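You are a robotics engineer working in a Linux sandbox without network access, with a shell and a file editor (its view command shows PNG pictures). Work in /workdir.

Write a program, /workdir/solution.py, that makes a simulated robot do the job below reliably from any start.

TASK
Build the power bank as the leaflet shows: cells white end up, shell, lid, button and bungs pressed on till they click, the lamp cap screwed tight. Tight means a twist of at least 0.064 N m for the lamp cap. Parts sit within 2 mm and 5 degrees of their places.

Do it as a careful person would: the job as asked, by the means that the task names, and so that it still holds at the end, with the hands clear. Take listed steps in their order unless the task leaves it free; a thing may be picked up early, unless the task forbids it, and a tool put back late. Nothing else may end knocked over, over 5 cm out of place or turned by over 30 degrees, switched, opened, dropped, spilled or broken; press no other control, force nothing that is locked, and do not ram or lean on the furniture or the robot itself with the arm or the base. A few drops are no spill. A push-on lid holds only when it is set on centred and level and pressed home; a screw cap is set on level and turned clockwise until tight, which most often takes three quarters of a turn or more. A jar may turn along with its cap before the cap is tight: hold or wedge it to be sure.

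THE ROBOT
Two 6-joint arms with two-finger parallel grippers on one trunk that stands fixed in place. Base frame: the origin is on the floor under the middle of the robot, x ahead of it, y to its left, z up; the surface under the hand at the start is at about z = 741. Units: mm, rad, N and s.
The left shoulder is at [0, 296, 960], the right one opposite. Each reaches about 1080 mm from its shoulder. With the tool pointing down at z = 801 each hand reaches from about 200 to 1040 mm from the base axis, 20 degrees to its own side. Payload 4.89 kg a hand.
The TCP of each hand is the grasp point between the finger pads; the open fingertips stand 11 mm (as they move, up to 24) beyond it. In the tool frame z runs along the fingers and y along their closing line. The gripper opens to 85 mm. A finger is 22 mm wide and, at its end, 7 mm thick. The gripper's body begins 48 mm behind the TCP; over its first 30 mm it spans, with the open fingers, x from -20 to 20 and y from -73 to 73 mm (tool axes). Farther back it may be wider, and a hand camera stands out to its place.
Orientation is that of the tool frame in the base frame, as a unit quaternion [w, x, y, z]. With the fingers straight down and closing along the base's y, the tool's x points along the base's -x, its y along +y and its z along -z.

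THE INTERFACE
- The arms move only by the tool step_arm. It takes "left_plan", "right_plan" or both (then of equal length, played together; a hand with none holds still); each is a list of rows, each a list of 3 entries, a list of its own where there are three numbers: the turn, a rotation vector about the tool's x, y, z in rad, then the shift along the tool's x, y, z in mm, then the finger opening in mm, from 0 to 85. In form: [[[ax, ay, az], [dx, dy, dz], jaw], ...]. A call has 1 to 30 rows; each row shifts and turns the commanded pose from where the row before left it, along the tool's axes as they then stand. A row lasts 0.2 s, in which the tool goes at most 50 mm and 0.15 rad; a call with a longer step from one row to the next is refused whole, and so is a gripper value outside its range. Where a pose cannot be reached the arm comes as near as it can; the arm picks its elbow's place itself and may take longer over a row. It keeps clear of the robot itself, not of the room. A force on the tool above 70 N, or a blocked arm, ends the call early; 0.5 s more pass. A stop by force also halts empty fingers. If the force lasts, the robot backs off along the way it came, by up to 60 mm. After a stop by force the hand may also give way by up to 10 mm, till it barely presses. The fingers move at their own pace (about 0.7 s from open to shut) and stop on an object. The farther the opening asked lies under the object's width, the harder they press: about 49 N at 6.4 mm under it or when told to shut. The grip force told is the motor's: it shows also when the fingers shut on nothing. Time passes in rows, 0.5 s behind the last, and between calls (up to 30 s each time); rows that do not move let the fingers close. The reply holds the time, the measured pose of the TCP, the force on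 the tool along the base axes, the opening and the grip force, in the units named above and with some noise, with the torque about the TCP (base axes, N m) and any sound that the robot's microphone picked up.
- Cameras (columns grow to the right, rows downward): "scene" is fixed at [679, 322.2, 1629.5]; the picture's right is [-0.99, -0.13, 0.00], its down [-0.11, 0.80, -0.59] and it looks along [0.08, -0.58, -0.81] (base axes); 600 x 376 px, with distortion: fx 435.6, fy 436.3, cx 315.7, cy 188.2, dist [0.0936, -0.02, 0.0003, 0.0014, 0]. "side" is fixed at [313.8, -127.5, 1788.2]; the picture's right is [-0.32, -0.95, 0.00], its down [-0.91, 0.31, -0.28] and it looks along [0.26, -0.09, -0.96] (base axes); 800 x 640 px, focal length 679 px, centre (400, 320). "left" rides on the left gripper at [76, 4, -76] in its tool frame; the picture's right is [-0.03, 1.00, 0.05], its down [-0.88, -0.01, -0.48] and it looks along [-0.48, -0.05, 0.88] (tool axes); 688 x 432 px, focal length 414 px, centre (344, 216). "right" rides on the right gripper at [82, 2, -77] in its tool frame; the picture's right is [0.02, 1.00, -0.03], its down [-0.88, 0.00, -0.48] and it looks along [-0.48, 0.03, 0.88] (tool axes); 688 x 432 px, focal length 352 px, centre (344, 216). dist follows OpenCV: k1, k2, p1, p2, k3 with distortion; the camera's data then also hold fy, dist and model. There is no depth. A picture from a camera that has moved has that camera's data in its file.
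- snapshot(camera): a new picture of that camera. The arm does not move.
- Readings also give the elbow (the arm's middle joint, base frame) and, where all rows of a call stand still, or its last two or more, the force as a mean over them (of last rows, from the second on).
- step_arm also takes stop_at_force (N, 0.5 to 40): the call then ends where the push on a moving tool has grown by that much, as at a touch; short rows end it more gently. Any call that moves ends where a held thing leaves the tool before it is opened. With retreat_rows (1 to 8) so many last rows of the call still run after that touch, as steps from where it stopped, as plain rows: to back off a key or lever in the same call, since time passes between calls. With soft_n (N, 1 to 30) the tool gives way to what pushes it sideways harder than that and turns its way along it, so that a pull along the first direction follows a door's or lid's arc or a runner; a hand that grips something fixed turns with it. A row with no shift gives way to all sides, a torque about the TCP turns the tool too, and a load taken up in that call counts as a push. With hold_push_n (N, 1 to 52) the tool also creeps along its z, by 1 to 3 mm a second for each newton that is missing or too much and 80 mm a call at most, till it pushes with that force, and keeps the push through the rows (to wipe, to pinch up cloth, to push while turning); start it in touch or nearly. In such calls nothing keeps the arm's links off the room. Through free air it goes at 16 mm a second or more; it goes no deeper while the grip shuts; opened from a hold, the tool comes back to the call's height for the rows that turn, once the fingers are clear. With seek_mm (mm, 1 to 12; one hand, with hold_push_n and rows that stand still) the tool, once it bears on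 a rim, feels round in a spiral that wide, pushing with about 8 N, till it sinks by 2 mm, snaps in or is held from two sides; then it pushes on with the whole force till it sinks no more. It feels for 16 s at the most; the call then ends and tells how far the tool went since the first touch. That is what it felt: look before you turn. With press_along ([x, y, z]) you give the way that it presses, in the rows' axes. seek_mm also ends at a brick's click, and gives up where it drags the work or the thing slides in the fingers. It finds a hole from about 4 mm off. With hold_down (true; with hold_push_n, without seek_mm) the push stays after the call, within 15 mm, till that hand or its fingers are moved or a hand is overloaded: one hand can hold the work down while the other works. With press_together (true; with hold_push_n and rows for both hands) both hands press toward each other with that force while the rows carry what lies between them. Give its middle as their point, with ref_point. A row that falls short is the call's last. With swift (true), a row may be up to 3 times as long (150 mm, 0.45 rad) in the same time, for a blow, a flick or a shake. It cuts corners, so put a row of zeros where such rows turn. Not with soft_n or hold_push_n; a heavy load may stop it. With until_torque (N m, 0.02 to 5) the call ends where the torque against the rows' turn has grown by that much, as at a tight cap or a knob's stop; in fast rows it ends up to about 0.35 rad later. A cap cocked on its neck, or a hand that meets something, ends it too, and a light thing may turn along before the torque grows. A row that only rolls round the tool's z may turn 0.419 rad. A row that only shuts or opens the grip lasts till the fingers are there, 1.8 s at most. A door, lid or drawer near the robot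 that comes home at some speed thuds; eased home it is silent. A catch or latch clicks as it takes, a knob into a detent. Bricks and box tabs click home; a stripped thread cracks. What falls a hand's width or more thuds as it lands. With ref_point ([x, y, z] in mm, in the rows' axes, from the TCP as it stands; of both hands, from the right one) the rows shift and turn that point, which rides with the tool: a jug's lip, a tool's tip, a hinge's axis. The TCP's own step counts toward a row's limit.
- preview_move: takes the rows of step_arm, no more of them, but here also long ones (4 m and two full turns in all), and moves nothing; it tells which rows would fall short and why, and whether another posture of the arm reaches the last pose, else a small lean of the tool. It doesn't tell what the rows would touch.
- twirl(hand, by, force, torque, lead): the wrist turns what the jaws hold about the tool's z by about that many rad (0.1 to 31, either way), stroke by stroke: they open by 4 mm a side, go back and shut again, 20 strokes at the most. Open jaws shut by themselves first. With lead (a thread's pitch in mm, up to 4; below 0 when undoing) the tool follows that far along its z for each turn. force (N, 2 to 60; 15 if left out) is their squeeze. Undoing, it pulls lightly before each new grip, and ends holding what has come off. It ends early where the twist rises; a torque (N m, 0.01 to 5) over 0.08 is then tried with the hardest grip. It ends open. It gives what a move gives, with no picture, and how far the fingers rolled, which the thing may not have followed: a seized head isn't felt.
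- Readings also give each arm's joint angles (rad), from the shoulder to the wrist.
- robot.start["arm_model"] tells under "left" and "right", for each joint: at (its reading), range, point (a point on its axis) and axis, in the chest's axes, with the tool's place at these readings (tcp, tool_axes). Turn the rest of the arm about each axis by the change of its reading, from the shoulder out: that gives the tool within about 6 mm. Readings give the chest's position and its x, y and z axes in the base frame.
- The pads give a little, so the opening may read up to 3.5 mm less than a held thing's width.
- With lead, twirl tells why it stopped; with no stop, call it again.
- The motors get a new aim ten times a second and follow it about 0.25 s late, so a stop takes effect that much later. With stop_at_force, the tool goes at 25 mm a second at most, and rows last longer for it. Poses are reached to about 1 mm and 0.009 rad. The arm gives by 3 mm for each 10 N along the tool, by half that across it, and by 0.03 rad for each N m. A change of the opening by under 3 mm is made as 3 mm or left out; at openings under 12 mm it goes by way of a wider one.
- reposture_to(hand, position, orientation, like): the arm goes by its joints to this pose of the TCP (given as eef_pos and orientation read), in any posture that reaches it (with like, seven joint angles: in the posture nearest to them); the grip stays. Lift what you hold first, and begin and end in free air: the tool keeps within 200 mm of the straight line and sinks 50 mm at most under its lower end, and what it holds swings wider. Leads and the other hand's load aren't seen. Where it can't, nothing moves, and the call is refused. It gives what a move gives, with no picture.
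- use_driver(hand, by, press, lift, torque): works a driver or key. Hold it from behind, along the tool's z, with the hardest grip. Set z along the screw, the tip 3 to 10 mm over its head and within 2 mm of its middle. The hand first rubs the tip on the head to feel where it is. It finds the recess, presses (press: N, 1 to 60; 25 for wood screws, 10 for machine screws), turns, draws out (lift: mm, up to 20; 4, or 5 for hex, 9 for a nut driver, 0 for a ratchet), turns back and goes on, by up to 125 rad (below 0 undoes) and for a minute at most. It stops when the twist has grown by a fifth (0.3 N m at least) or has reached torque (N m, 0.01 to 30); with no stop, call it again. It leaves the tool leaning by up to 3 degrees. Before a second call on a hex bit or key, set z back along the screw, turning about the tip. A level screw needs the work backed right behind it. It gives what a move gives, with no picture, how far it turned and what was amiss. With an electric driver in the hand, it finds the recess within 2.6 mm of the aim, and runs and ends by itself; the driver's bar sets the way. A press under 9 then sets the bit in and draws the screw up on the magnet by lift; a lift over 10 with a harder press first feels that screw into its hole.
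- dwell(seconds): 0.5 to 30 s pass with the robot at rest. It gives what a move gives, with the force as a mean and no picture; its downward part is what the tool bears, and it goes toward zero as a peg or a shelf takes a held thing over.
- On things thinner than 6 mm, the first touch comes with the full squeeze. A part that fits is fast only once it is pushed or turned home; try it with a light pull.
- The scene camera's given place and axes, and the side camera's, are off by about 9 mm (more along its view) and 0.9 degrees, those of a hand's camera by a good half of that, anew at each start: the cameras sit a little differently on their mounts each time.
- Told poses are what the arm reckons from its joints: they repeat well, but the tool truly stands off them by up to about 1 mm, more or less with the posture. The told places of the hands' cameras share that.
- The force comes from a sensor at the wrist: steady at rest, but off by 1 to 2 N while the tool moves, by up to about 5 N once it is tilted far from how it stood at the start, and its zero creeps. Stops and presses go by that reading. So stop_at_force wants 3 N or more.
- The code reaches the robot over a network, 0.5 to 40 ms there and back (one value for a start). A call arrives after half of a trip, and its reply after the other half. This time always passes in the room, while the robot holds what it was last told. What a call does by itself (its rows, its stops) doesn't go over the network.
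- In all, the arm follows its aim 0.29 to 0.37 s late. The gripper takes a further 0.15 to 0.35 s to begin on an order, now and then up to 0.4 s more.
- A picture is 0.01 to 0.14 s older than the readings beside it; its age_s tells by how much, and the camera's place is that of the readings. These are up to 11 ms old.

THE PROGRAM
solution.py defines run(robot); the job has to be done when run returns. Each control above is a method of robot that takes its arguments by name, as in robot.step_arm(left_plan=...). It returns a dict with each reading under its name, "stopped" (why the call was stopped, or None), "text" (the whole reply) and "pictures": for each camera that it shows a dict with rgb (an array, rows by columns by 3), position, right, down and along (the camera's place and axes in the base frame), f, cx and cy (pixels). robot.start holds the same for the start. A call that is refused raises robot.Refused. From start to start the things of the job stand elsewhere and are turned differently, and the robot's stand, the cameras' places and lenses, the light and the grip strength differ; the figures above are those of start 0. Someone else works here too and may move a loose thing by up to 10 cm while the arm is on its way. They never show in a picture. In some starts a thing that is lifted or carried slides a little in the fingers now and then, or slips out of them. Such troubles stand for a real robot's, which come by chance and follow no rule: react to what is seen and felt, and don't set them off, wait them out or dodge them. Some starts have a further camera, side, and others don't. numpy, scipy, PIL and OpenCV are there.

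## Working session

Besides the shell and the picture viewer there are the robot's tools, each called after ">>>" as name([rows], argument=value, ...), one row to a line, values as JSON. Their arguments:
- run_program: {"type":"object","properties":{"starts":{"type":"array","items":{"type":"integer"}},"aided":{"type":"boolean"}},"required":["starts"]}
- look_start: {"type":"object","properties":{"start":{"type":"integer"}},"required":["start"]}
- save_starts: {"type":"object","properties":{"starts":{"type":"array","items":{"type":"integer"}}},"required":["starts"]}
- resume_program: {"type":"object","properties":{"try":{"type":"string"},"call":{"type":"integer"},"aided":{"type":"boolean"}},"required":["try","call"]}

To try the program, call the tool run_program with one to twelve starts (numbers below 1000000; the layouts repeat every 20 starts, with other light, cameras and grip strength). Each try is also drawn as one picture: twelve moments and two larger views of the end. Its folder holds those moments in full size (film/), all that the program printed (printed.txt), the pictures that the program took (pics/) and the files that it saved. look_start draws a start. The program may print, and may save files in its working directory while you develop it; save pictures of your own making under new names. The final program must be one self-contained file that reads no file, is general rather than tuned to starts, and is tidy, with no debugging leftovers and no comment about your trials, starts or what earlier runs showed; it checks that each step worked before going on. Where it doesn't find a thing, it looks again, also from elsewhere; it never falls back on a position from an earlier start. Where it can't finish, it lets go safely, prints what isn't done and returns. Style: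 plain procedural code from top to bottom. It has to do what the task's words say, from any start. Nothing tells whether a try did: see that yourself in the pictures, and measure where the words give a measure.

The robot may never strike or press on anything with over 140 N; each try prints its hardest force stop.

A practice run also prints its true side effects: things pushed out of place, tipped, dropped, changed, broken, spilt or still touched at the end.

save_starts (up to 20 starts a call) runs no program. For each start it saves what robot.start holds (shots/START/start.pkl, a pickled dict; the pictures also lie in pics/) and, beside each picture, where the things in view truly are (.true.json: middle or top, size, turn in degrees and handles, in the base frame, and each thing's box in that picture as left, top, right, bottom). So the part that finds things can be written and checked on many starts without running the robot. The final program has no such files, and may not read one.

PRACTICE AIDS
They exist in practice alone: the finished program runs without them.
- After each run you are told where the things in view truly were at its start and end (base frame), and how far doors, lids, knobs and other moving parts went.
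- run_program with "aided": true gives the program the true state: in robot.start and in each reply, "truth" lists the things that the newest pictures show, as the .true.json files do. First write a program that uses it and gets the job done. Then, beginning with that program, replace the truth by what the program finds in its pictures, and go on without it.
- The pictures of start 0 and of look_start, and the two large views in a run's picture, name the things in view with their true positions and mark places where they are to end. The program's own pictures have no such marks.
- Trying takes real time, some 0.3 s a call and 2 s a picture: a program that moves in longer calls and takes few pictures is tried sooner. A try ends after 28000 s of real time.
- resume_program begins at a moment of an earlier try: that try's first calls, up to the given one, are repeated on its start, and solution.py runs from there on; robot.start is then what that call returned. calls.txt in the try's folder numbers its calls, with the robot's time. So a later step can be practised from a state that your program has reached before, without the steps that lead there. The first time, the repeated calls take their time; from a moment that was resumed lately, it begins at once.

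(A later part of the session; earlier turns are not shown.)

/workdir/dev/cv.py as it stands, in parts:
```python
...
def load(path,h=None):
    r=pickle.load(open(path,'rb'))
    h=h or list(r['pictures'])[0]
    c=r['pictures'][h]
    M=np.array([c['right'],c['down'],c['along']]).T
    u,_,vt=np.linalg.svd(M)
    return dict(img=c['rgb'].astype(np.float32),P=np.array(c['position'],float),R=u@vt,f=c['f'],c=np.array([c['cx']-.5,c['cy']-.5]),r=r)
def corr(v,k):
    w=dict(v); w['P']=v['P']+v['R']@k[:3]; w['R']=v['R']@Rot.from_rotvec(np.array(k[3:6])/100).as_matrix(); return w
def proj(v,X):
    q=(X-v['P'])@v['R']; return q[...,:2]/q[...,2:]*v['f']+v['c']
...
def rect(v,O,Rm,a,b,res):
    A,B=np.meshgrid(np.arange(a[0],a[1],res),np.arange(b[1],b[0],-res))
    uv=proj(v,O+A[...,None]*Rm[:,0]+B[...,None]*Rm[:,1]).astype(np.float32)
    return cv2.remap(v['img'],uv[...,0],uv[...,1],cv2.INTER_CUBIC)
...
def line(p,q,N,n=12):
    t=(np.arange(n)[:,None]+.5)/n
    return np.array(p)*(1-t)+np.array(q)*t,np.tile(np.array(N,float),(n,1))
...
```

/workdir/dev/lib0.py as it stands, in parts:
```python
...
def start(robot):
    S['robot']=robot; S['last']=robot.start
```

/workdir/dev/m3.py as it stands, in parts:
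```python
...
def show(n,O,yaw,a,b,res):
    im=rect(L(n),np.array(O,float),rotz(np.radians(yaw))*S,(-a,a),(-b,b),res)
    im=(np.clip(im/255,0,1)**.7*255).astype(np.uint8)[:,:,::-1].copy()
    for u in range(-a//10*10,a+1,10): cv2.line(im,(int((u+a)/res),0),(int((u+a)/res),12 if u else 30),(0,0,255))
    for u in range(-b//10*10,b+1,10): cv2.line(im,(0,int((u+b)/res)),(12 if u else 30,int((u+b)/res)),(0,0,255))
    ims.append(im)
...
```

View /workdir/dev/v.png

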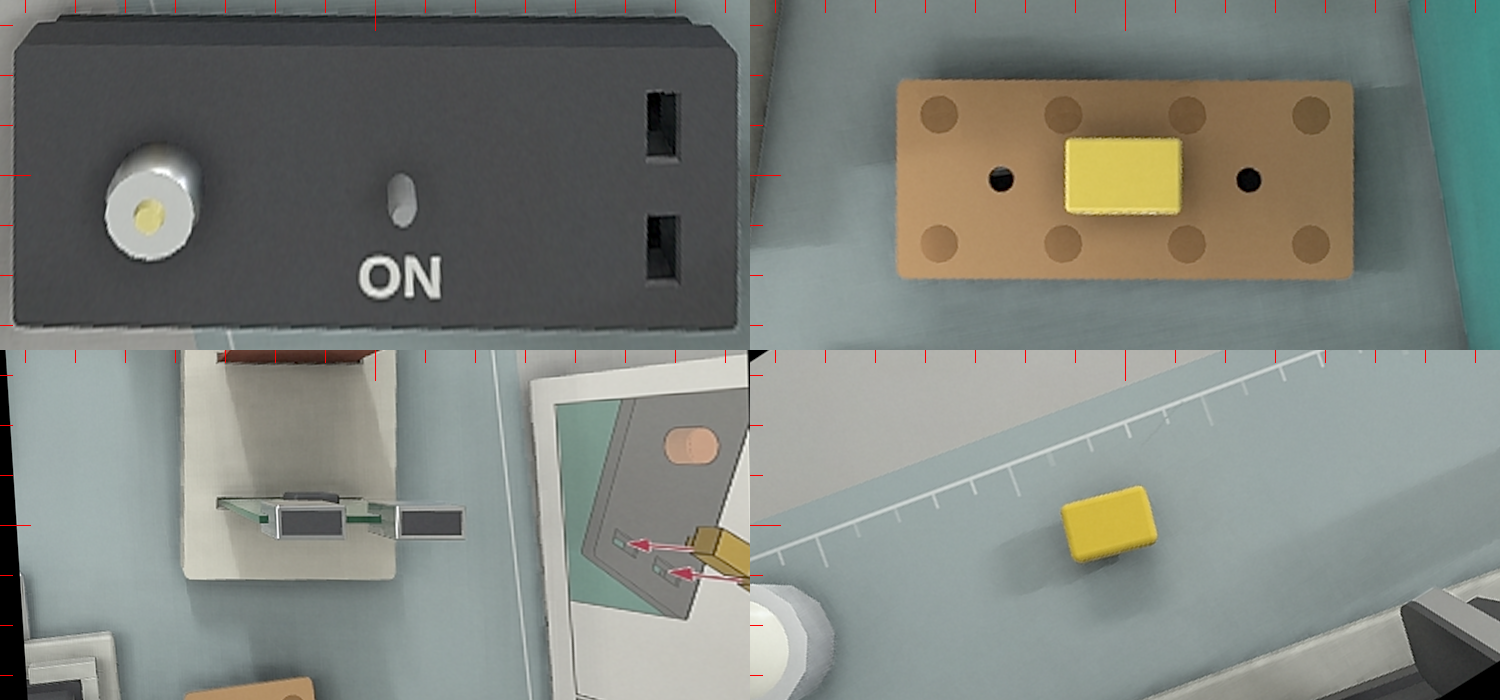

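```bash
cd /workdir/dev
mkdir -p src; cat > src/a_base.py <<'E'
"""Builds the power bank on the cell holder that sits in the jig.

Poses are 4 x 4 matrices in mm. The sizes of parts are nominal and grow with the
kit's scale, which is measured on the holder. A part's origin is the middle of
its foot. The bench frame lies on the table under the holder, x to the right and
y away from the robot.
"""
import cv2
import numpy as np
from scipy.optimize import least_squares
from scipy.spatial.transform import Rotation

STATE = {}


class Trouble(Exception):
    """A step did not go as it should."""


# ---------------------------------------------------------------- geometry

def shift(x, y, z):
    pose = np.eye(4)
    pose[:3, 3] = x, y, z
    return pose


def spin(x, y, z):
    pose = np.eye(4)
    pose[:3, :3] = cv2.Rodrigues(np.array([x, y, z], float))[0]
    return pose


def invert(pose):
    back = np.eye(4)
    back[:3, :3] = pose[:3, :3].T
    back[:3, 3] = -pose[:3, 3] @ pose[:3, :3]
    return back


def apply(pose, points):
    return np.asarray(points, float) @ pose[:3, :3].T + pose[:3, 3]


def rotation_vector(pose):
    return Rotation.from_matrix(pose[:3, :3]).as_rotvec()


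def yaw_of(pose):
    return np.arctan2(pose[1, 0], pose[0, 0])


def tilt_of(pose):
    return np.arccos(np.clip(pose[2, 2], -1, 1))


def upright(point, yaw):
    return shift(*point) @ spin(0, 0, yaw)


def length(vector):
    return np.linalg.norm(vector, axis=-1)


def unit(vector):
    return vector / np.maximum(length(vector), 1e-9)[..., None]


def box(size_x, size_y, low, high, x=0.0, y=0.0):
    return np.array([[x + i * size_x, y + j * size_y, z]
                     for z in (low, high) for i, j in ((-.5, -.5), (.5, -.5), (.5, .5), (-.5, .5))])


def rectangle(size_x, size_y, z, x=0.0, y=0.0):
    return box(size_x, size_y, z, z, x, y)[:4]


def circle(radius, z, x=0.0, y=0.0):
    angles = np.arange(24) * np.pi / 12
    return np.stack([x + radius * np.cos(angles), y + radius * np.sin(angles), np.full(24, float(z))], 1)


def drum(radius, low, high, x=0.0, y=0.0):
    return np.vstack([circle(radius, low, x, y), circle(radius, high, x, y)])


DOWN = spin(0, np.pi, 0)


E
cat > src/c_arm.py <<'E'
# ---------------------------------------------------------------- the arms and the room

WALL_X = 440            # the side wall in the bench frame
WALL_Y = 395            # the back wall
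FRONT_Y = -380          # the table's front edge
ROLL_LIMIT = 2.9
TRANSIT = 135           # height over the table at which the hand and its load travel


def read_arm(start, hand):
    """The arm's link lengths and its camera's mount, from the robot's own data."""
    model = start["arm_model"][hand]
    chest = np.array(start["pictures"][hand]["position"]) * 0 + [0, 0, 960]
    points = np.array(model["point"]) + chest
    across, link = np.array(model["axis"][1]), np.array(model["axis"][5])
    tool = shift(*(np.array(model["tcp"]) + chest))
    tool[:3, :3] = np.array(model["tool_axes"]).T

    def span(i, j):
        return length(np.cross(points[j] - points[i], across))

    return {"base": points[0], "upper": span(1, 3), "fore": span(3, 4),
            "offset": (points[5] - points[0]) @ across, "link": abs((points[6] - points[5]) @ link),
            "hand": (tool[:3, 3] - points[5]) @ tool[:3, 2], "aim": told_pose(start, hand), "jaw": 85.0,
            "mount": invert(tool) @ camera_pose(start["pictures"][hand]), "error": np.eye(4), "load": None}


def told_pose(reply, hand):
    w, x, y, z = reply[hand + "_orientation"]
    pose = shift(*reply[hand + "_eef_pos"])
    pose[:3, :3] = Rotation.from_quat([x, y, z, w]).as_matrix()
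    return pose


def wrist_axes(hand, point, along):
    """The wrist's centre, the arm plane's two level axes and the direction of the wrist link."""
    arm = STATE[hand]
    wrist = point - arm["hand"] * along
    out = wrist - arm["base"]
    heading = np.arctan2(out[1], out[0]) - np.arcsin(np.clip(arm["offset"] / length(out[:2]), -1, 1))
    ahead = np.array([np.cos(heading), np.sin(heading), 0])
    across = np.array([-ahead[1], ahead[0], 0])
    return wrist, ahead, across, unit(np.cross(along, across))


def roll_of(hand, pose):
    link = wrist_axes(hand, pose[:3, 3], pose[:3, 2])[3]
    return np.arctan2(link @ pose[:3, 1], -link @ pose[:3, 0])


def rolled_pose(hand, point, along, roll):
    link = wrist_axes(hand, point, along)[3]
    x = -np.cos(roll) * link - np.sin(roll) * np.cross(along, link)
    pose = shift(*point)
    pose[:3, :3] = np.stack([x, np.cross(along, x), along], 1)
    return pose


def arm_balls(hand, pose):
    """Balls (x, y, z, radius) that wrap the arm, and the reach in mm that it has to spare."""
    arm = STATE[hand]
    wrist, ahead, across, link = wrist_axes(hand, pose[:3, 3], pose[:3, 2])
    inward = across * np.sign(arm["offset"])
    end = wrist - arm["link"] * link - arm["offset"] * across
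    reach = length(end - arm["base"])
    way = (end - arm["base"]) / reach
    part = min((reach ** 2 + arm["upper"] ** 2 - arm["fore"] ** 2) / (2 * reach), arm["upper"])
    elbow = arm["base"] + part * way + np.sqrt(max(arm["upper"] ** 2 - part ** 2, 0)) * np.cross(way, across)
    balls = [[*(elbow + t * (end - elbow)), 48] for t in (.2, .4, .6, .8)]
    balls += [[*(elbow + t * inward), 62] for t in (7, 140)]
    balls += [[*(end + t * inward), 48] for t in (-8, 65, 134)]
    balls += [[*(wrist + t * pose[:3, 2]), 48] for t in (-15, 45, 100)]
    return np.array(balls), min(arm["upper"] + arm["fore"] - reach, reach - 200)


def tip_depth(jaw):
    """How far the fingertips stand beyond the TCP at this opening."""
    return np.sqrt(57.15 ** 2 - (jaw / 2 - 5.4) ** 2) - 32.5


def hand_balls(jaw):
    """Balls in the tool frame that wrap the fingers, the gripper's body and the camera."""
    tip, half = tip_depth(jaw), jaw / 2
    balls = [[0, 0, -88, 40], [0, 0, -120, 42], [92, 0, -95, 34], [55, 0, -110, 16]]
    for side in (-1, 1):
        balls += [[x, side * (half + 3.5), tip - z, 3.5] for x in (-7.5, 0, 7.5) for z in (3.5, 14, 25)]
        balls += [[0, side * (half + 7), tip - 22, 8], [0, side * (half + 12), tip - 42, 13],
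                  [0, side * (half / 2 + 31), -62, 21], [0, side * (half / 2 + 4), tip - 58, 19]]
    return np.array(balls, float)


def moved_balls(pose, balls):
    return np.column_stack([apply(pose, balls[:, :3]), balls[:, 3]])


def box_gap(balls, pose, low, high):
    """The least distance from the balls to a box given by its corners in its own frame."""
    local = apply(invert(pose), balls[:, :3])
    outside = np.maximum(np.array(low) - local, local - np.array(high))
    return (length(np.maximum(outside, 0)) + np.minimum(outside.max(1), 0) - balls[:, 3]).min()


def room_gap(hand, pose, jaw, load=None):
    """The clearance in mm of arm, hand and load from the room and the robot; below 0 if out of reach."""
    links, spare = arm_balls(hand, pose)
    if spare < 6 or abs(roll_of(hand, pose)) > ROLL_LIMIT:
        return -100.0
    gripper = moved_balls(pose, hand_balls(jaw))
    other = "left" if hand == "right" else "right"
    parked = np.vstack([arm_balls(other, STATE[other]["aim"])[0],
                        moved_balls(STATE[other]["aim"], hand_balls(85.0))])
    balls = np.vstack([links, gripper] + ([] if load is None else [moved_balls(pose, load)]))
    gaps = [(length(a[:, None, :3] - b[:, :3]) - a[:, 3:] - b[:, 3]).min() - margin
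            for a, b, margin in ((balls, parked, 25), (gripper, links[:9], 10))]
    if "bench" in STATE:
        local = moved_balls(invert(STATE["bench"]), balls)
        gaps += [(WALL_X - local[:, 0] - local[:, 3]).min(), (WALL_Y - local[:, 1] - local[:, 3]).min(),
                 box_gap(balls, *STATE["leaflet"])]
    return min(gaps)


E
cat > k1.py <<'E'
import pickle,re,numpy as np
exec(open('src/a_base.py').read()); exec(open('src/c_arm.py').read())
def camera_pose(c):
    T=shift(*c['position']); T[:3,:3]=np.array([c['right'],c['down'],c['along']]).T; return T
st=pickle.load(open('../shots/1/start.pkl','rb'))
for h in('left','right'):
    STATE[h]=read_arm(st,h); print({k:np.round(v,1) for k,v in STATE[h].items() if k in('base','upper','fore','offset','link','hand')},roll_of(h,STATE[h]['aim']),st[h+'_joint angles'][6],arm_balls(h,STATE[h]['aim'])[0][5].round(),st[h+'_elbow'])
bench=upright([755.45,-267.47,746],np.radians(80.1-180))@shift(18.7,0,0)
Rx=lambda yaw,off:spin(0,0,yaw)@spin(0,.5-off,0)@DOWN
L=open('../runs/005_start1/printed.txt').read().splitlines()
for i,(yaw,off) in {38:(0,0),39:(0,0),41:(0,.7),42:(0,.7),44:(1.57,.7),45:(1.57,.7),53:(-.4,0),54:(-.4,0),56:(-.4,.9),57:(-.4,.9)}.items():
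    a=[np.array(x.split(),float) for x in re.findall(r'\[([^\],]*?)\]',L[i])[:3]]
    T=shift(*(a[0]+a[1]))@spin(*a[2])@Rx(yaw,off)
    b=moved_balls(invert(bench),arm_balls('right',T)[0]); print(i,(b[:,0]+b[:,3]).round()[:8],'blocked' in L[i])
from cv import load,corr,rect
x=pickle.load(open('cal1.pkl','rb')); cal=[x['k%d'%i] for i in range(6)]
ims=[]
for n,k in(('o1',cal),('o2',cal)):
    im=rect(corr(load('../runs/007_start1/%s.pkl'%n),k),bench[:3,3],bench[:3,:3],(-300,500),(-450,500),1.25)
    im=np.clip(im,0,255).astype(np.uint8)[:,:,::-1].copy()
    for a in range(-300,500,100): cv2.line(im,(int((a+300)/1.25),0),(int((a+300)/1.25),760),(0,0,255))
    for b in range(-400,500,100): cv2.line(im,(0,int((500-b)/1.25)),(640,int((500-b)/1.25)),(0,0,255))
    ims.append(im)
cv2.imwrite('v.png',np.hstack(ims))
E
python3 k1.py
```

```text
{'base': array([ 60., 420., 960.]), 'upper': np.float64(425.1), 'fore': np.float64(392.0), 'offset': np.float64(-134.0), 'link': np.float64(100.0), 'hand': np.float64(242.0)} -0.4096761194155188 0.41 [ 111.  245. 1369.   62.] [164.1, 367.0, 1369.1]
{'base': array([  60., -420.,  960.]), 'upper': np.float64(425.0), 'fore': np.float64(392.0), 'offset': np.float64(134.0), 'link': np.float64(100.0), 'hand': np.float64(242.0)} -0.3771975625840839 -0.377 [ 159. -309. 1382.   62.] [109.9, -432.0, 1382.0]
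38 [378. 395. 411. 428. 368. 239. 453. 382.] True
39 [374. 389. 405. 420. 365. 235. 444. 372.] True
41 [375. 393. 410. 428. 365. 236. 453. 382.] True
42 [375. 393. 410. 428. 365. 236. 453. 382.] True
44 [369. 386. 403. 420. 359. 230. 445. 375.] True
45 [369. 385. 402. 419. 359. 230. 444. 373.] True
53 [369. 388. 407. 426. 358. 230. 452. 382.] True
54 [366. 383. 401. 418. 356. 227. 443. 373.] True
56 [375. 392. 410. 428. 364. 237. 453. 383.] False
57 [384. 399. 415. 430. 376. 249. 453. 384.] False
```

View /workdir/dev/v.png

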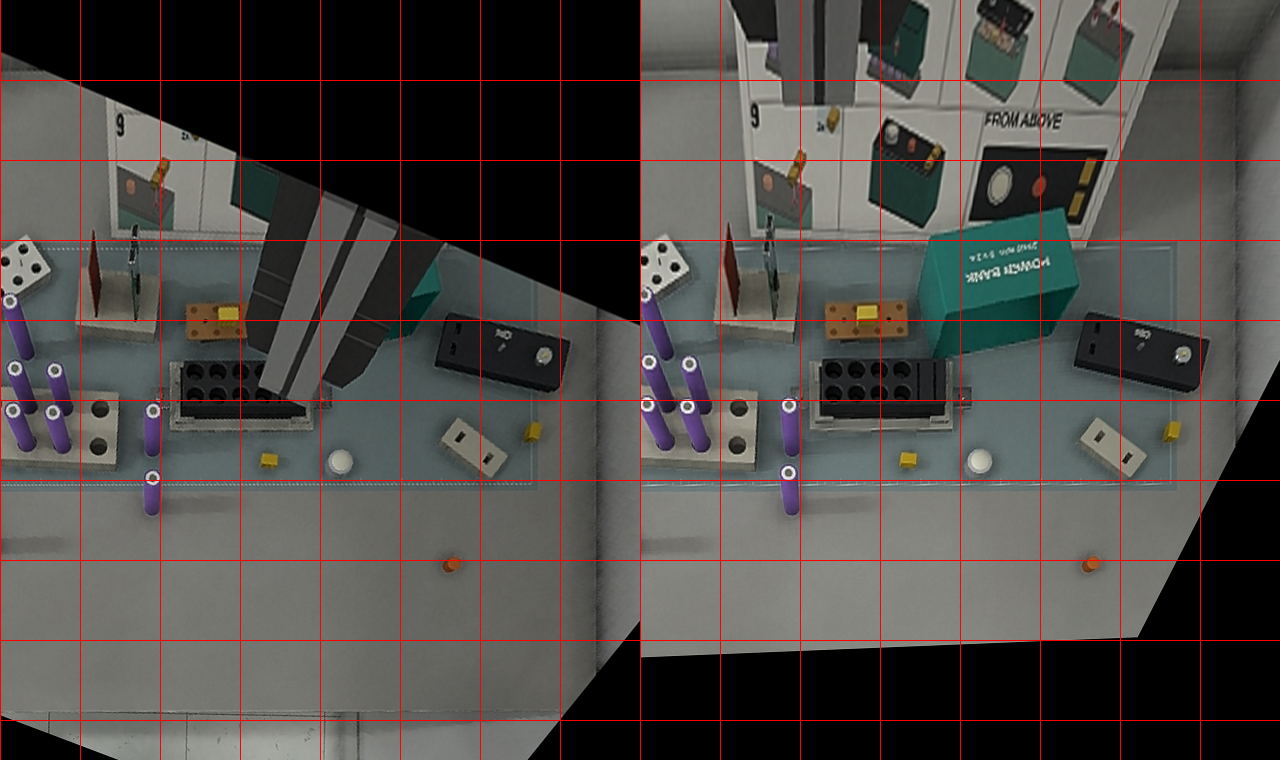

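```bash
cd /workdir/dev; ls src
cat > k2.py <<'E'
import pickle,numpy as np
exec(open('src/a_base.py').read())
from cv import *
info=pickle.load(open('mats.pkl','rb'))
# top corners and foot corners of the leaflet in the side pictures; width 420 fixes the depth
for s,(tl,tr,bl,br) in {2:((148,87),(434,3),(231,255),(456,173)),4:((478,41),(734,183),(416,204),(627,322)),18:((196,133),(421,64),(252,269),(440,204)),19:((270,99),(515,52),(303,253),(516,214)),15:((174,76),(415,5),(233,214),(435,151))}.items():
    v=load(f'../shots/{s}/start.pkl','side'); a,O=info[s]
    B=upright(O,np.radians(a-90))@shift(-362,107,0)
    P=np.array([tl,tr,bl,br],float)
    def corners(x): return apply(B@shift(x[0],x[1],0)@spin(0,0,x[5])@spin(x[2],0,0),[[-x[4]/2,x[3],0],[x[4]/2,x[3],0],[-x[4]/2,0,0],[x[4]/2,0,0]])
    o=least_squares(lambda x:(proj(v,corners(x))-P).ravel(),[0,200,1,297,420,0]); print(s,o.x.round(2),np.abs(o.fun).max().round(1))
E
python3 k2.py
```

```text
a_base.py
c_arm.py
2 [-1.3080e+01  1.8296e+02  1.0600e+00  3.1659e+02  4.5029e+02 -1.0000e-02] 2.6
4 [1.1910e+01 2.1359e+02 1.0700e+00 2.7438e+02 3.9662e+02 5.0000e-02] 6.1
18 [-7.1850e+01  2.0362e+02  9.5000e-01  3.1380e+02  4.7108e+02 -2.0000e-02] 3.0
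19 [ 39.97 187.27   1.01 290.13 404.48   0.  ] 2.1
15 [-2.3970e+01  2.0307e+02  9.0000e-01  2.6667e+02  4.0992e+02 -2.0000e-02] 2.0
```

```bash
cd /workdir/dev; python3 - <<'E'
s=open('src/c_arm.py').read()
s=s.replace('''    chest = np.array(start["pictures"][hand]["position"]) * 0 + [0, 0, 960]
    points = np.array(model["point"]) + chest
''','''    chest = told_pose(start, hand)[:3, 3] - model["tcp"]
    points = np.array(model["point"]) + chest
''')
s=s.replace('''"aim": told_pose(start, hand), "jaw": 85.0,
''','''"aim": tool, "jaw": 85.0,
''')
s=s.replace("WALL_Y = 395 ","WALL_Y = 400 ")
open('src/c_arm.py','w').write(s)
E
cat > src/d_move.py <<'E'
# ---------------------------------------------------------------- moving

def told(hand):
    return told_pose(STATE["reply"], hand)


def opening(hand):
    return STATE["reply"][hand + "_opening"]


def follow(hand, poses, jaw=None, **options):
    """Plays the poses as rows. Tells whether a stop ended them."""
    arm = STATE[hand]
    if jaw is not None:
        arm["jaw"] = float(np.clip(jaw, 0, 85))
    for first in range(0, len(poses), 30):
        rows = []
        for pose in poses[first:first + 30]:
            step = invert(arm["aim"]) @ pose
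            rows.append([rotation_vector(step).tolist(), step[:3, 3].tolist(), arm["jaw"]])
            arm["aim"] = pose
        STATE["reply"] = STATE["robot"].step_arm(**{hand + "_plan": rows}, **options)
        if STATE["reply"]["stopped"]:
            arm["aim"] = told(hand)
            return True
    return False


def line(hand, start, end, stride=45.0):
    """Poses on the straight way between two, turning so that the wrist stays within its range."""
    rolls = roll_of(hand, start), roll_of(hand, end)
    count = max(1, int(np.ceil(length(end[:3, 3] - start[:3, 3]) / stride)))
    while True:
        poses = []
        for t in np.arange(1, count) / count:
            between = (1 - t) * start + t * end
            poses.append(rolled_pose(hand, between[:3, 3], unit(between[:3, 2]), (1 - t) * rolls[0] + t * rolls[1]))
        poses.append(end)
        steepest = max(length(rotation_vector(invert(a) @ b)) for a, b in zip([start] + poses, poses))
        if steepest < 0.14:
            return poses
        count = int(count * steepest / 0.135) + 1


def glide(hand, goal, stride=45.0, jaw=None, **options):
    return follow(hand, line(hand, STATE[hand]["aim"], goal, stride), jaw, **options)


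def set_jaw(hand, jaw):
    follow(hand, [STATE[hand]["aim"]], jaw)


def load_balls(hand):
    load = STATE[hand]["load"]
    return None if load is None else moved_balls(load["grip"], load["balls"])


def raised(pose, jaw, load=None):
    """The pose lifted till hand and load pass over everything on the table."""
    balls = moved_balls(pose, hand_balls(jaw) if load is None else np.vstack([hand_balls(jaw), load]))
    return shift(0, 0, max(0, STATE["table"] + TRANSIT - (balls[:, 2] - balls[:, 3]).min())) @ pose


def route(hand, goal, jaw):
    """A way up, across and down that keeps clear of the room."""
    start, load = STATE[hand]["aim"], load_balls(hand)
    first, last = raised(start, jaw, load), raised(goal, jaw, load)
    roll = (roll_of(hand, first) + roll_of(hand, last)) / 2
    hubs = [[]]
    if "bench" in STATE:
        for x, y, z in ((0, -150, 260), (100, -50, 280), (-150, -150, 260), (-300, -150, 300)):
            hubs.append([rolled_pose(hand, apply(STATE["bench"], [x, y, z]), np.array([0, 0, -1.0]), roll)])
    least = min(2.0, room_gap(hand, first, jaw, load), room_gap(hand, last, jaw, load)) - 2
    for hub in hubs:
        stops = [first] + hub + [last]
        across = [pose for a, b in zip(stops, stops[1:]) for pose in line(hand, a, b)]
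        across = [raised(pose, jaw, load) for pose in across]
        if all(room_gap(hand, pose, jaw, load) >= least for pose in across):
            stops = [start, first, first] + across + [last, goal, goal]
            return [pose for a, b in zip(stops, stops[1:]) for pose in line(hand, a, b, 48)]
    raise Trouble(f"no free way for the {hand} hand")


def travel(hand, goal, jaw=None):
    """Takes the hand over the things to a pose in free air."""
    for _ in range(3):
        stopped = follow(hand, route(hand, goal, STATE[hand]["jaw"] if jaw is None else jaw), jaw)
        miss = invert(goal) @ told(hand)
        if not stopped and length(miss[:3, 3]) < 3 and length(rotation_vector(miss)) < 0.025:
            return
        STATE[hand]["aim"] = told(hand)
    raise Trouble(f"the {hand} hand did not get to its place")


def park(hand):
    side = 1 if hand == "left" else -1
    point = np.array([370, 450 if hand == "left" else -170, 1230.0])
    if length(STATE[hand]["aim"][:3, 3] - point) > 20:
        travel(hand, rolled_pose(hand, point, np.array([0, 0, -1.0]), side * -0.2))


def take_turn(hand):
    """Gets the other arm out of this one's way."""
    park("left" if hand == "right" else "right")


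E
cat > src/e_see.py <<'E'
# ---------------------------------------------------------------- pictures

CHANNELS = {"grey": (.33, .34, .33), "purple": (.5, -1, .5), "yellow": (.5, .5, -1),
            "red": (1, -.5, -.5), "teal": (-1.1, .7, .3)}


def camera_pose(picture):
    pose = shift(*picture["position"])
    pose[:3, :3] = Rotation.from_matrix(np.array([picture["right"], picture["down"], picture["along"]]).T).as_matrix()
    return pose


def snap(hand):
    picture = STATE["robot"].snapshot(camera=hand)["pictures"][hand]
    return {"hand": hand, "rgb": picture["rgb"], "told": camera_pose(picture), "f": picture["f"],
            "centre": np.array([picture["cx"] - .5, picture["cy"] - .5]), "jaw": opening(hand)}


def eye(view):
    return view["told"] @ STATE[view["hand"]]["error"]


def tool_at(view):
    return view["told"] @ invert(STATE[view["hand"]]["mount"])


def project(view, points, camera=None):
    local = apply(invert(eye(view) if camera is None else camera), points)
    return local[..., :2] / np.maximum(local[..., 2:], 1) * view["f"] + view["centre"]


def rays(view, pixels):
    flat = (np.asarray(pixels, float) - view["centre"]) / view["f"]
    return np.concatenate([flat, np.ones(flat.shape[:-1] + (1,))], -1) @ eye(view)[:3, :3].T


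def on_level(view, pixels, z):
    origin, way = eye(view)[:3, 3], rays(view, pixels)
    return origin + way * (z - origin[2]) / np.minimum(way[..., 2:], -0.05)


def sample(image, pixels, how=cv2.INTER_LINEAR):
    grid = np.asarray(pixels, np.float32)
    flat = grid.reshape(-1, 1, 2) if grid.ndim < 3 else grid
    return cv2.remap(image, flat, None, how).reshape(grid.shape[:-1] + image.shape[2:])


def channel(view, name, blur=0.7):
    return cv2.GaussianBlur(view["rgb"].astype(np.float32) @ np.float32(CHANNELS[name]), (0, 0), blur)


def paint(view, points, mask=None, value=1):
    """Fills the outline of a convex body in a mask."""
    mask = np.zeros(view["rgb"].shape[:2], np.uint8) if mask is None else mask
    outline = cv2.convexHull(np.clip(project(view, points), -5000, 5000).astype(np.float32))
    return cv2.fillConvexPoly(mask, np.round(outline * 8).astype(np.int32), value, shift=3)


def unhidden(view):
    """The mask of the pixels that the hand's own fingers leave free."""
    tip, half = tip_depth(view["jaw"]), view["jaw"] / 2
    mask = np.ones(view["rgb"].shape[:2], np.uint8)
    mask[:2], mask[-2:], mask[:, :2], mask[:, -2:] = 0, 0, 0, 0
    for side in (-1, 1):
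        pad = box(23.5, 9, tip - 40, tip + 1, 0, side * (half + 3.9))
        link = np.vstack([box(20, 12, tip - 9, tip - 6, 0, side * (half + 8)),
                          box(26, 24, tip - 50, tip - 38, 0, side * (half + 11))])
        knuckle = np.vstack([box(34, 22, tip - 52, tip - 36, 0, side * (half + 9)),
                             box(40, 78, -66, -48, 0, side * 36)])
        for body in (pad, link, knuckle):
            paint(view, apply(tool_at(view), body), mask, 0)
    return mask


def spots(view, z, radius, sign):
    """The places on a level where small bright (sign 1) or dark (sign -1) round spots show."""
    size = radius * view["f"] / length(on_level(view, view["centre"], z) - eye(view)[:3, 3])
    grey = np.log(channel(view, "grey") + 25)
    strength = sign * (cv2.GaussianBlur(grey, (0, 0), .55 * size) - cv2.GaussianBlur(grey, (0, 0), 1.1 * size))
    width = int(size) * 2 + 1
    peaks = (strength >= cv2.dilate(strength, np.ones((width, width)))) & (strength > 0.07) & (unhidden(view) > 0)
    rows, columns = np.nonzero(peaks)
    order = np.argsort(-strength[rows, columns])[:150]
    return on_level(view, np.stack([columns, rows], 1)[order].reshape(-1, 2), z)


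def grids(points, sizes):
    """The places (pose, scale, count) where points form the two rows of four of the cells, best first."""
    flat = points[:, 0] + 1j * points[:, 1]
    model = np.array([complex(x, y) for x, y in CELL_GRID])
    apart = np.abs(flat[:, None] - flat)
    found = []
    for i, j in zip(*np.nonzero((apart > 75 * sizes[0]) & (apart < 75 * sizes[1]))):
        miss = np.abs((flat[i] + (model - model[0]) * (flat[j] - flat[i]) / 75)[:, None] - flat)
        hit = miss.min(1) < 3.5
        if hit.sum() >= 6:
            turn, middle = np.polyfit(model[hit], flat[miss.argmin(1)[hit]], 1)
            found.append((upright([middle.real, middle.imag, points[0, 2]], np.angle(turn)), abs(turn),
                          hit.sum() - miss.min(1)[hit].mean() / 4))
    return sorted(found, key=lambda item: -item[2])


def outline_samples(view, camera, pose, size, loops):
    """Points on a part's outlines with their outward directions in the picture, channel by channel."""
    free = unhidden(view)
    source = apply(invert(pose), camera[:3, 3]) / size
    for loop in loops:
        corners = loop["points"]
        pixels = project(view, apply(pose, corners * size), camera).astype(np.float32)
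        order = cv2.convexHull(pixels, returnPoints=False).ravel()
        points, normals = [], []
        for i, j in zip(order, np.roll(order, -1)):
            span = length(corners[j] - corners[i])
            trim = loop.get("round", 0) / span if span > 4 else 0
            count = int(np.clip(span / 2.5, 1, 24))
            t = trim + (1 - 2 * trim) * (np.arange(count)[:, None] + .5) / count
            points += list(corners[i] * (1 - t) + corners[j] * t)
            normals += [unit((pixels[j] - pixels[i])[::-1] * [1, -1])] * count
        points, normals = np.array(points), np.array(normals)
        seen = sample(free, project(view, apply(pose, points * size), camera), cv2.INTER_NEAREST) > 0
        if "well" in loop:
            depth, radius = loop["well"]
            mouth = points + (source - points) * depth / (source[2] - points[:, 2:])
            seen &= length((mouth - corners.mean(0))[:, :2]) < radius
        if seen.any():
            yield points[seen], normals[seen], loop


def edge_points(image, pixels, normals, sign, reach):
    """The steepest fall (sign 1) or rise (sign -1) of the image along each outward normal."""
    steps = np.arange(-reach - 1, reach + 1.01, 0.25)
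    profile = sample(image, pixels[:, None] + steps[:, None] * normals[:, None], cv2.INTER_CUBIC)
    slope = profile[:, :-4] - profile[:, 4:]
    slope = slope * sign if sign else np.abs(slope)
    best = np.clip(slope.argmax(1), 1, slope.shape[1] - 2)
    before, peak, after = (slope[np.arange(len(best)), best + k] for k in (-1, 0, 1))
    offset = steps[best + 2] + 0.125 * np.clip((before - after) / np.minimum(before - 2 * peak + after, -1e-6), -2, 2)
    return pixels + offset[:, None] * normals, (np.abs(offset) < reach) & (peak > 2.5)


def fit(views, loops, pose, spread, reaches=(6, 3, 2)):
    """Moves a part till its outlines lie on the pictures' edges.

    spread gives the uncertainty of the shift and the turn in the part's axes, then,
    if wanted, of the scale and of the camera's shift and turn; 0 holds a value fixed.
    Returns the pose, the share of the outline that was met, the scale and the camera's error.
    """
    spread = np.r_[spread, np.zeros(13 - len(spread))]
    images = [{name: channel(view, name) for name in {loop["channel"] for loop in loops}} for view in views]
    error = STATE[views[0]["hand"]]["error"]

    def unpack(free):
        x = np.zeros(13)
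        x[spread > 0] = free * spread[spread > 0]
        return pose @ shift(*x[:3]) @ spin(*x[3:6]), STATE["scale"] * (1 + x[6]), error @ shift(*x[7:10]) @ spin(*x[10:])

    def misses(free):
        place, size, off = unpack(free)
        return np.concatenate([((project(view, apply(place, points * size), view["told"] @ off) - edges) * normals).sum(1)
                               for view, points, edges, normals in matches])

    free, share = np.zeros((spread > 0).sum()), 0.0
    for reach in reaches:
        place, size, off = unpack(free)
        matches, total = [], 0
        for view, image in zip(views, images):
            camera, found = view["told"] @ off, []
            for points, normals, loop in outline_samples(view, camera, place, size, loops):
                pixels = project(view, apply(place, points * size), camera)
                edges, good = edge_points(image[loop["channel"]], pixels, normals, loop["sign"], reach)
                found.append((points[good], edges[good], normals[good]))
                total += len(points)
            if found:
                matches.append((view, *map(np.concatenate, zip(*found))))
        if sum(len(match[1]) for match in matches) < 8:
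            return pose, 0.0, STATE["scale"], error
        soft = max(0.5, reach / 4)
        free = least_squares(lambda x: np.r_[soft * np.arcsinh(misses(x) / soft), 0.6 * x], free,
                             loss="soft_l1", f_scale=2 * soft, max_nfev=25).x
        share = (np.abs(misses(free)) < 1).sum() / total
    place, size, off = unpack(free)
    return place, share, size, off


E
cat > src/b_parts.py <<'E'
# ---------------------------------------------------------------- the parts

def loop(points, colour, sign=1, **more):
    """A convex outline; sign tells whether its inside is higher (1) or lower (-1) in that channel."""
    return {"points": points, "channel": colour, "sign": sign, **more}


CELL_GRID = [(x, y) for x in (-37.5, -12.5, 12.5, 37.5) for y in (-13, 13)]
CELLS_X = -17.25        # the middle of the cells on the holder, whose origin is level with its sockets' floors
HOLDER_TOP = 12.1
HOLDER_LOOPS = [loop(circle(6.05, 0, x + CELLS_X, y), "grey", well=(HOLDER_TOP, 8.6)) for x, y in CELL_GRID]


E
cat > src/f_setup.py <<'E'
# ---------------------------------------------------------------- getting to know the bench

def look_pose(hand, target, yaw, tilt, distance, jaw=85.0):
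    """The pose from which the camera looks at the target from that far."""
    pose = spin(0, 0, yaw) @ spin(0, tilt, 0) @ DOWN
    camera = pose @ STATE[hand]["mount"] @ STATE[hand]["error"]
    pose[:3, 3] = target - apply(camera, [0, -0.08 * distance, distance])
    return pose


def heading_to(hand, point):
    out = point - STATE[hand]["base"]
    return np.arctan2(out[1], out[0])


def drawn_back(hand, pose):
    """The pose moved towards the robot's middle as far as reach and room ask, or None."""
    home = unit((STATE[hand]["base"] * [1, 0.4, 1] - pose[:3, 3]) * [1, 1, 0])
    for back in range(0, 260, 10):
        nearer = shift(*back * home) @ pose
        if min(room_gap(hand, p, 85.0) for p in (nearer, raised(nearer, 85.0))) > 12:
            return nearer
    return None


def holder_in(view, z):
    """The holder's pose and scale as they seem on a level, or None."""
    grey = channel(view, "grey", 1.5)
    for pose, size, _ in grids(spots(view, z, 6, 1), (0.84, 1.16)):
        for place in (pose, pose @ spin(0, 0, np.pi)):
            place = place @ shift(-CELLS_X * size, 0, 0)
            deck = np.array([[x, y, HOLDER_TOP] for x in (47, 62) for y in (-14, 0, 14)])
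            if np.median(sample(grey, project(view, apply(place, deck * size)))) < 0.62 * np.median(grey):
                return place, size
    return None


def set_bench(holder):
    yaw = yaw_of(holder) + (np.pi if holder[1, 0] > 0 else 0)
    STATE["bench"] = upright([*holder[:2, 3], STATE["table"]], yaw)
    STATE["leaflet"] = STATE["bench"] @ shift(0, 175, 0) @ spin(1.1, 0, 0), (-320, 0, -150), (320, 330, 0)


def find_holder():
    take_turn("right")
    for x, y, yaw in ((740, -170, 0), (660, -250, 0), (740, -20, 0.3), (560, -150, 0)):
        pose = drawn_back("right", look_pose("right", np.array([x, y, STATE["table"]]), yaw, 0.2, 470))
        travel("right", pose, 85)
        found = holder_in(snap("right"), STATE["table"] + 12)
        if found:
            STATE["right"]["holder"], STATE["scale"] = found[0], 1.0
            return set_bench(found[0])
    raise Trouble("the cell holder was not found")


def calibrate(hand):
    """Finds the holder's pose, the kit's scale and the error of the hand's camera from several sides."""
    take_turn(hand)
    arm, holder = STATE[hand], STATE["right"]["holder"]
    discs = np.array([[x + CELLS_X, y, 0] for x, y in CELL_GRID])
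    middle = apply(holder, discs.mean(0))
    views, pixels = [], []
    for yaw, tilt, distance, aside in ((1.45, 0.5, 225, 0), (1.2, 0.0, 225, 0), (0, 0.1, 330, 110), (0, 0.1, 230, -70),
                                       (-1.2, 0.0, 225, 0), (-1.45, 0.5, 225, 0)):
        pose = look_pose(hand, middle, heading_to(hand, middle) + yaw, tilt, distance) @ shift(0, aside, 0)
        pose = drawn_back(hand, pose)
        if pose is not None:
            travel(hand, pose, 85)
            view = snap(hand)
            found = holder_in(view, holder[2, 3])
            if found:
                views.append(view)
                pixels.append(project(view, apply(found[0], discs * found[1])))
    if len(views) < 4:
        raise Trouble(f"the {hand} camera saw the holder too seldom")
    spread = np.array([20, 20, 20, 0.1, 0.1, 5, 5, 5, 0.01, 0.01, 0.01])

    def unpack(x):
        x = x * spread
        return holder @ upright(x[:3], x[3]), STATE["scale"] + x[4], arm["error"] @ shift(*x[5:8]) @ spin(*x[8:])

    def misses(x):
        place, size, error = unpack(x)
        return np.concatenate([(project(view, apply(place, discs * size), view["told"] @ error) - seen).ravel()
                               for view, seen in zip(views, pixels)] + [2 * x])

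    holder, STATE["scale"], arm["error"] = unpack(least_squares(misses, np.zeros(11), loss="soft_l1").x)
    arm["holder"], share, STATE["scale"], arm["error"] = fit(
        views, HOLDER_LOOPS, holder, [5, 5, 5, 0.001, 0.001, 0.05, 0.05, 5, 5, 5, 0.02, 0.02, 0.02], (5, 3, 2, 1.5))
    if share < 0.7:
        raise Trouble(f"the {hand} camera's pictures of the holder do not agree")
    print(f"{hand} camera calibrated: scale {STATE['scale']:.3f}, holder at {arm['holder'][:3, 3].round(1)}")


E
cat > build.sh <<'E'
#!/bin/bash
# build.sh [extra files...] : solution.py = src/*.py + extras
cd /workdir/dev; cat src/*.py "$@" > ../solution.py; python3 -m py_compile ../solution.py && rm -rf ../__pycache__
E
chmod +x build.sh
cat > hook.py <<'E'


import pickle as _pickle, os as _os
_snap = snap
_N = [0]
def snap(hand):
    view = _snap(hand)
    _N[0] += 1
    _pickle.dump({"view": view, "state": {k: v for k, v in STATE.items() if k != "robot"}}, open("v%03d.pkl" % _N[0], "wb"))
    return view
E
cat > t_survey.py <<'E'
def run(robot):
    STATE.update(robot=robot, reply=robot.start, table=741.0, scale=1.0)
    for hand in ("left", "right"):
        STATE[hand] = read_arm(robot.start, hand)
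    park("left"); park("right")
    find_holder()
    calibrate("right")
    STATE["table"] = STATE["right"]["holder"][2, 3] - 12.2
    set_bench(STATE["right"]["holder"])
    B = STATE["bench"]
    for hand, places in (("right", ((-60, -150), (230, -150), (230, 110), (-60, 110))), ("left", ((-330, 110), (-330, -150)))):
        if hand == "left":
            calibrate("left")
        for x, y in places:
            pose = drawn_back(hand, look_pose(hand, apply(B, [x, y, 0]), yaw_of(B) + np.pi / 2, 0.25, 440))
            travel(hand, pose, 85)
            snap(hand)
E
./build.sh hook.py t_survey.py; cat > k3.py <<'E'
import pickle,glob
exec(''.join(open(f).read() for f in sorted(glob.glob('src/*.py'))))
ims=[]
for s in range(10):
    st=pickle.load(open(f'../runs/007_start{s}/start.pkl','rb'))
    STATE.update(table=741.,scale=1.)
    for h in('left','right'): STATE[h]=read_arm(st,h)
    o=[]
    for h,pic,jaw in [(h,st['pictures'][h],85) for h in('left','right')]+[('right',pickle.load(open(f'../runs/007_start{s}/o{i}.pkl','rb'))['pictures']['right'],0) for i in range(4)]:
        v={"hand": h, "rgb": pic["rgb"], "told": camera_pose(pic), "f": pic["f"],"centre": np.array([pic["cx"] - .5, pic["cy"] - .5]), "jaw": jaw}
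        r=holder_in(v,753); o.append('-' if r is None else '%d,%d,%d,%.2f'%(*r[0][:2,3],np.degrees(yaw_of(r[0])),r[1]))
    print(s,o)
E
python3 k3.py
```

```text
0 ['-', '-', '-', '-', '-', '-']
1 ['-', '760,-277,79,0.97', '-', '-', '731,-308,-99,1.14', '742,-265,79,1.13']
2 ['-', '-', '-', '738,-93,-80,0.95', '760,-91,-80,1.02', '-']
3 ['-', '-', '-', '-', '-', '-']
4 ['-', '670,-184,-91,0.92', '-', '671,-171,-92,0.98', '672,-174,-91,0.99', '-']
5 ['-', '-', '-', '758,-13,-76,0.87', '-', '-']
6 ['747,-305,-7,1.03', '-', '-', '-', '-', '-']
7 ['-', '603,-379,-97,0.90', '-', '-', '-', '605,-359,-102,0.89']
8 ['-', '-', '-', '-', '-', '752,-142,3,0.86']
9 ['633,-213,-95,0.94', '639,-230,-95,0.96', '-', '641,-235,-95,0.97', '641,-230,-97,1.00', '631,-229,-96,0.96']
```

>>> run_program(starts=[1])

```text
start 1: the program ran to its end; ended at 75 s after 41 calls; force stops 0; side effects: none; picture: runs/008_start1/film.png
truly, at the start (base frame, mm): purple cell middle [625.0, 54.0, 781.0], turned -103.0 degrees; purple cell middle [854.0, -33.0, 781.0], turned -28.0 degrees; purple cell middle [734.0, -17.0, 785.0], turned -18.0 degrees; purple cell middle [778.0, -27.0, 785.0], turned -121.0 degrees; purple cell middle [724.0, -59.0, 785.0], turned 6.0 degrees; purple cell middle [768.0, -69.0, 785.0], turned -63.0 degrees; purple cell middle [638.0, -154.0, 781.0], turned -92.0 degrees; purple cell middle [710.0, -167.0, 781.0], turned 79.0 degrees; fibre divider middle [892.0, -131.0, 784.0], turned -106.0 degrees; charging board middle [879.0, -176.0, 790.0], turned -106.0 degrees; cell spacer middle [942.0, -21.0, 754.0], turned 114.0 degrees; contact plate middle [842.0, -283.0, 762.0], turned -98.0 degrees; case shell middle [834.0, -431.0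, 775.0], turned -88.0 degrees; case lid middle [747.0, -608.0, 755.0], turned 67.0 degrees; lamp cap middle [648.0, -389.0, 754.0], turned 43.0 degrees; button cap middle [503.0, -506.0, 751.0], turned -89.0 degrees
truly, at the end (base frame, mm): purple cell middle [625.0, 54.0, 781.0], turned -103.0 degrees; purple cell middle [854.0, -33.0, 781.0], turned -28.0 degrees; purple cell middle [734.0, -17.0, 785.0], turned -18.0 degrees; purple cell middle [778.0, -27.0, 785.0], turned -121.0 degrees; purple cell middle [724.0, -59.0, 785.0], turned 6.0 degrees; purple cell middle [768.0, -69.0, 785.0], turned -63.0 degrees; purple cell middle [638.0, -154.0, 781.0], turned -92.0 degrees; purple cell middle [710.0, -167.0, 781.0], turned 79.0 degrees; fibre divider middle [892.0, -131.0, 784.0], turned -106.0 degrees; charging board middle [879.0, -176.0, 790.0], turned -106.0 degrees; cell spacer middle [942.0, -21.0, 754.0], turned 114.0 degrees; contact plate middle [842.0, -283.0, 762.0], turned -98.0 degrees; case shell middle [834.0, -431.0, 775.0], turned -88.0 degrees; case lid middle [747.0, -608.0, 755.0], turned 67.0 degrees; lamp cap middle [648.0, -389.0, 754.0], turned 43.0 degrees; button cap middle [503.0, -506.0, 751.0], turned -89.0 degrees
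right camera calibrated: scale 1.082, holder at [ 752.2 -285.9  759.1]
left camera calibrated: scale 1.083, holder at [ 752.8 -285.5  759.2]
```

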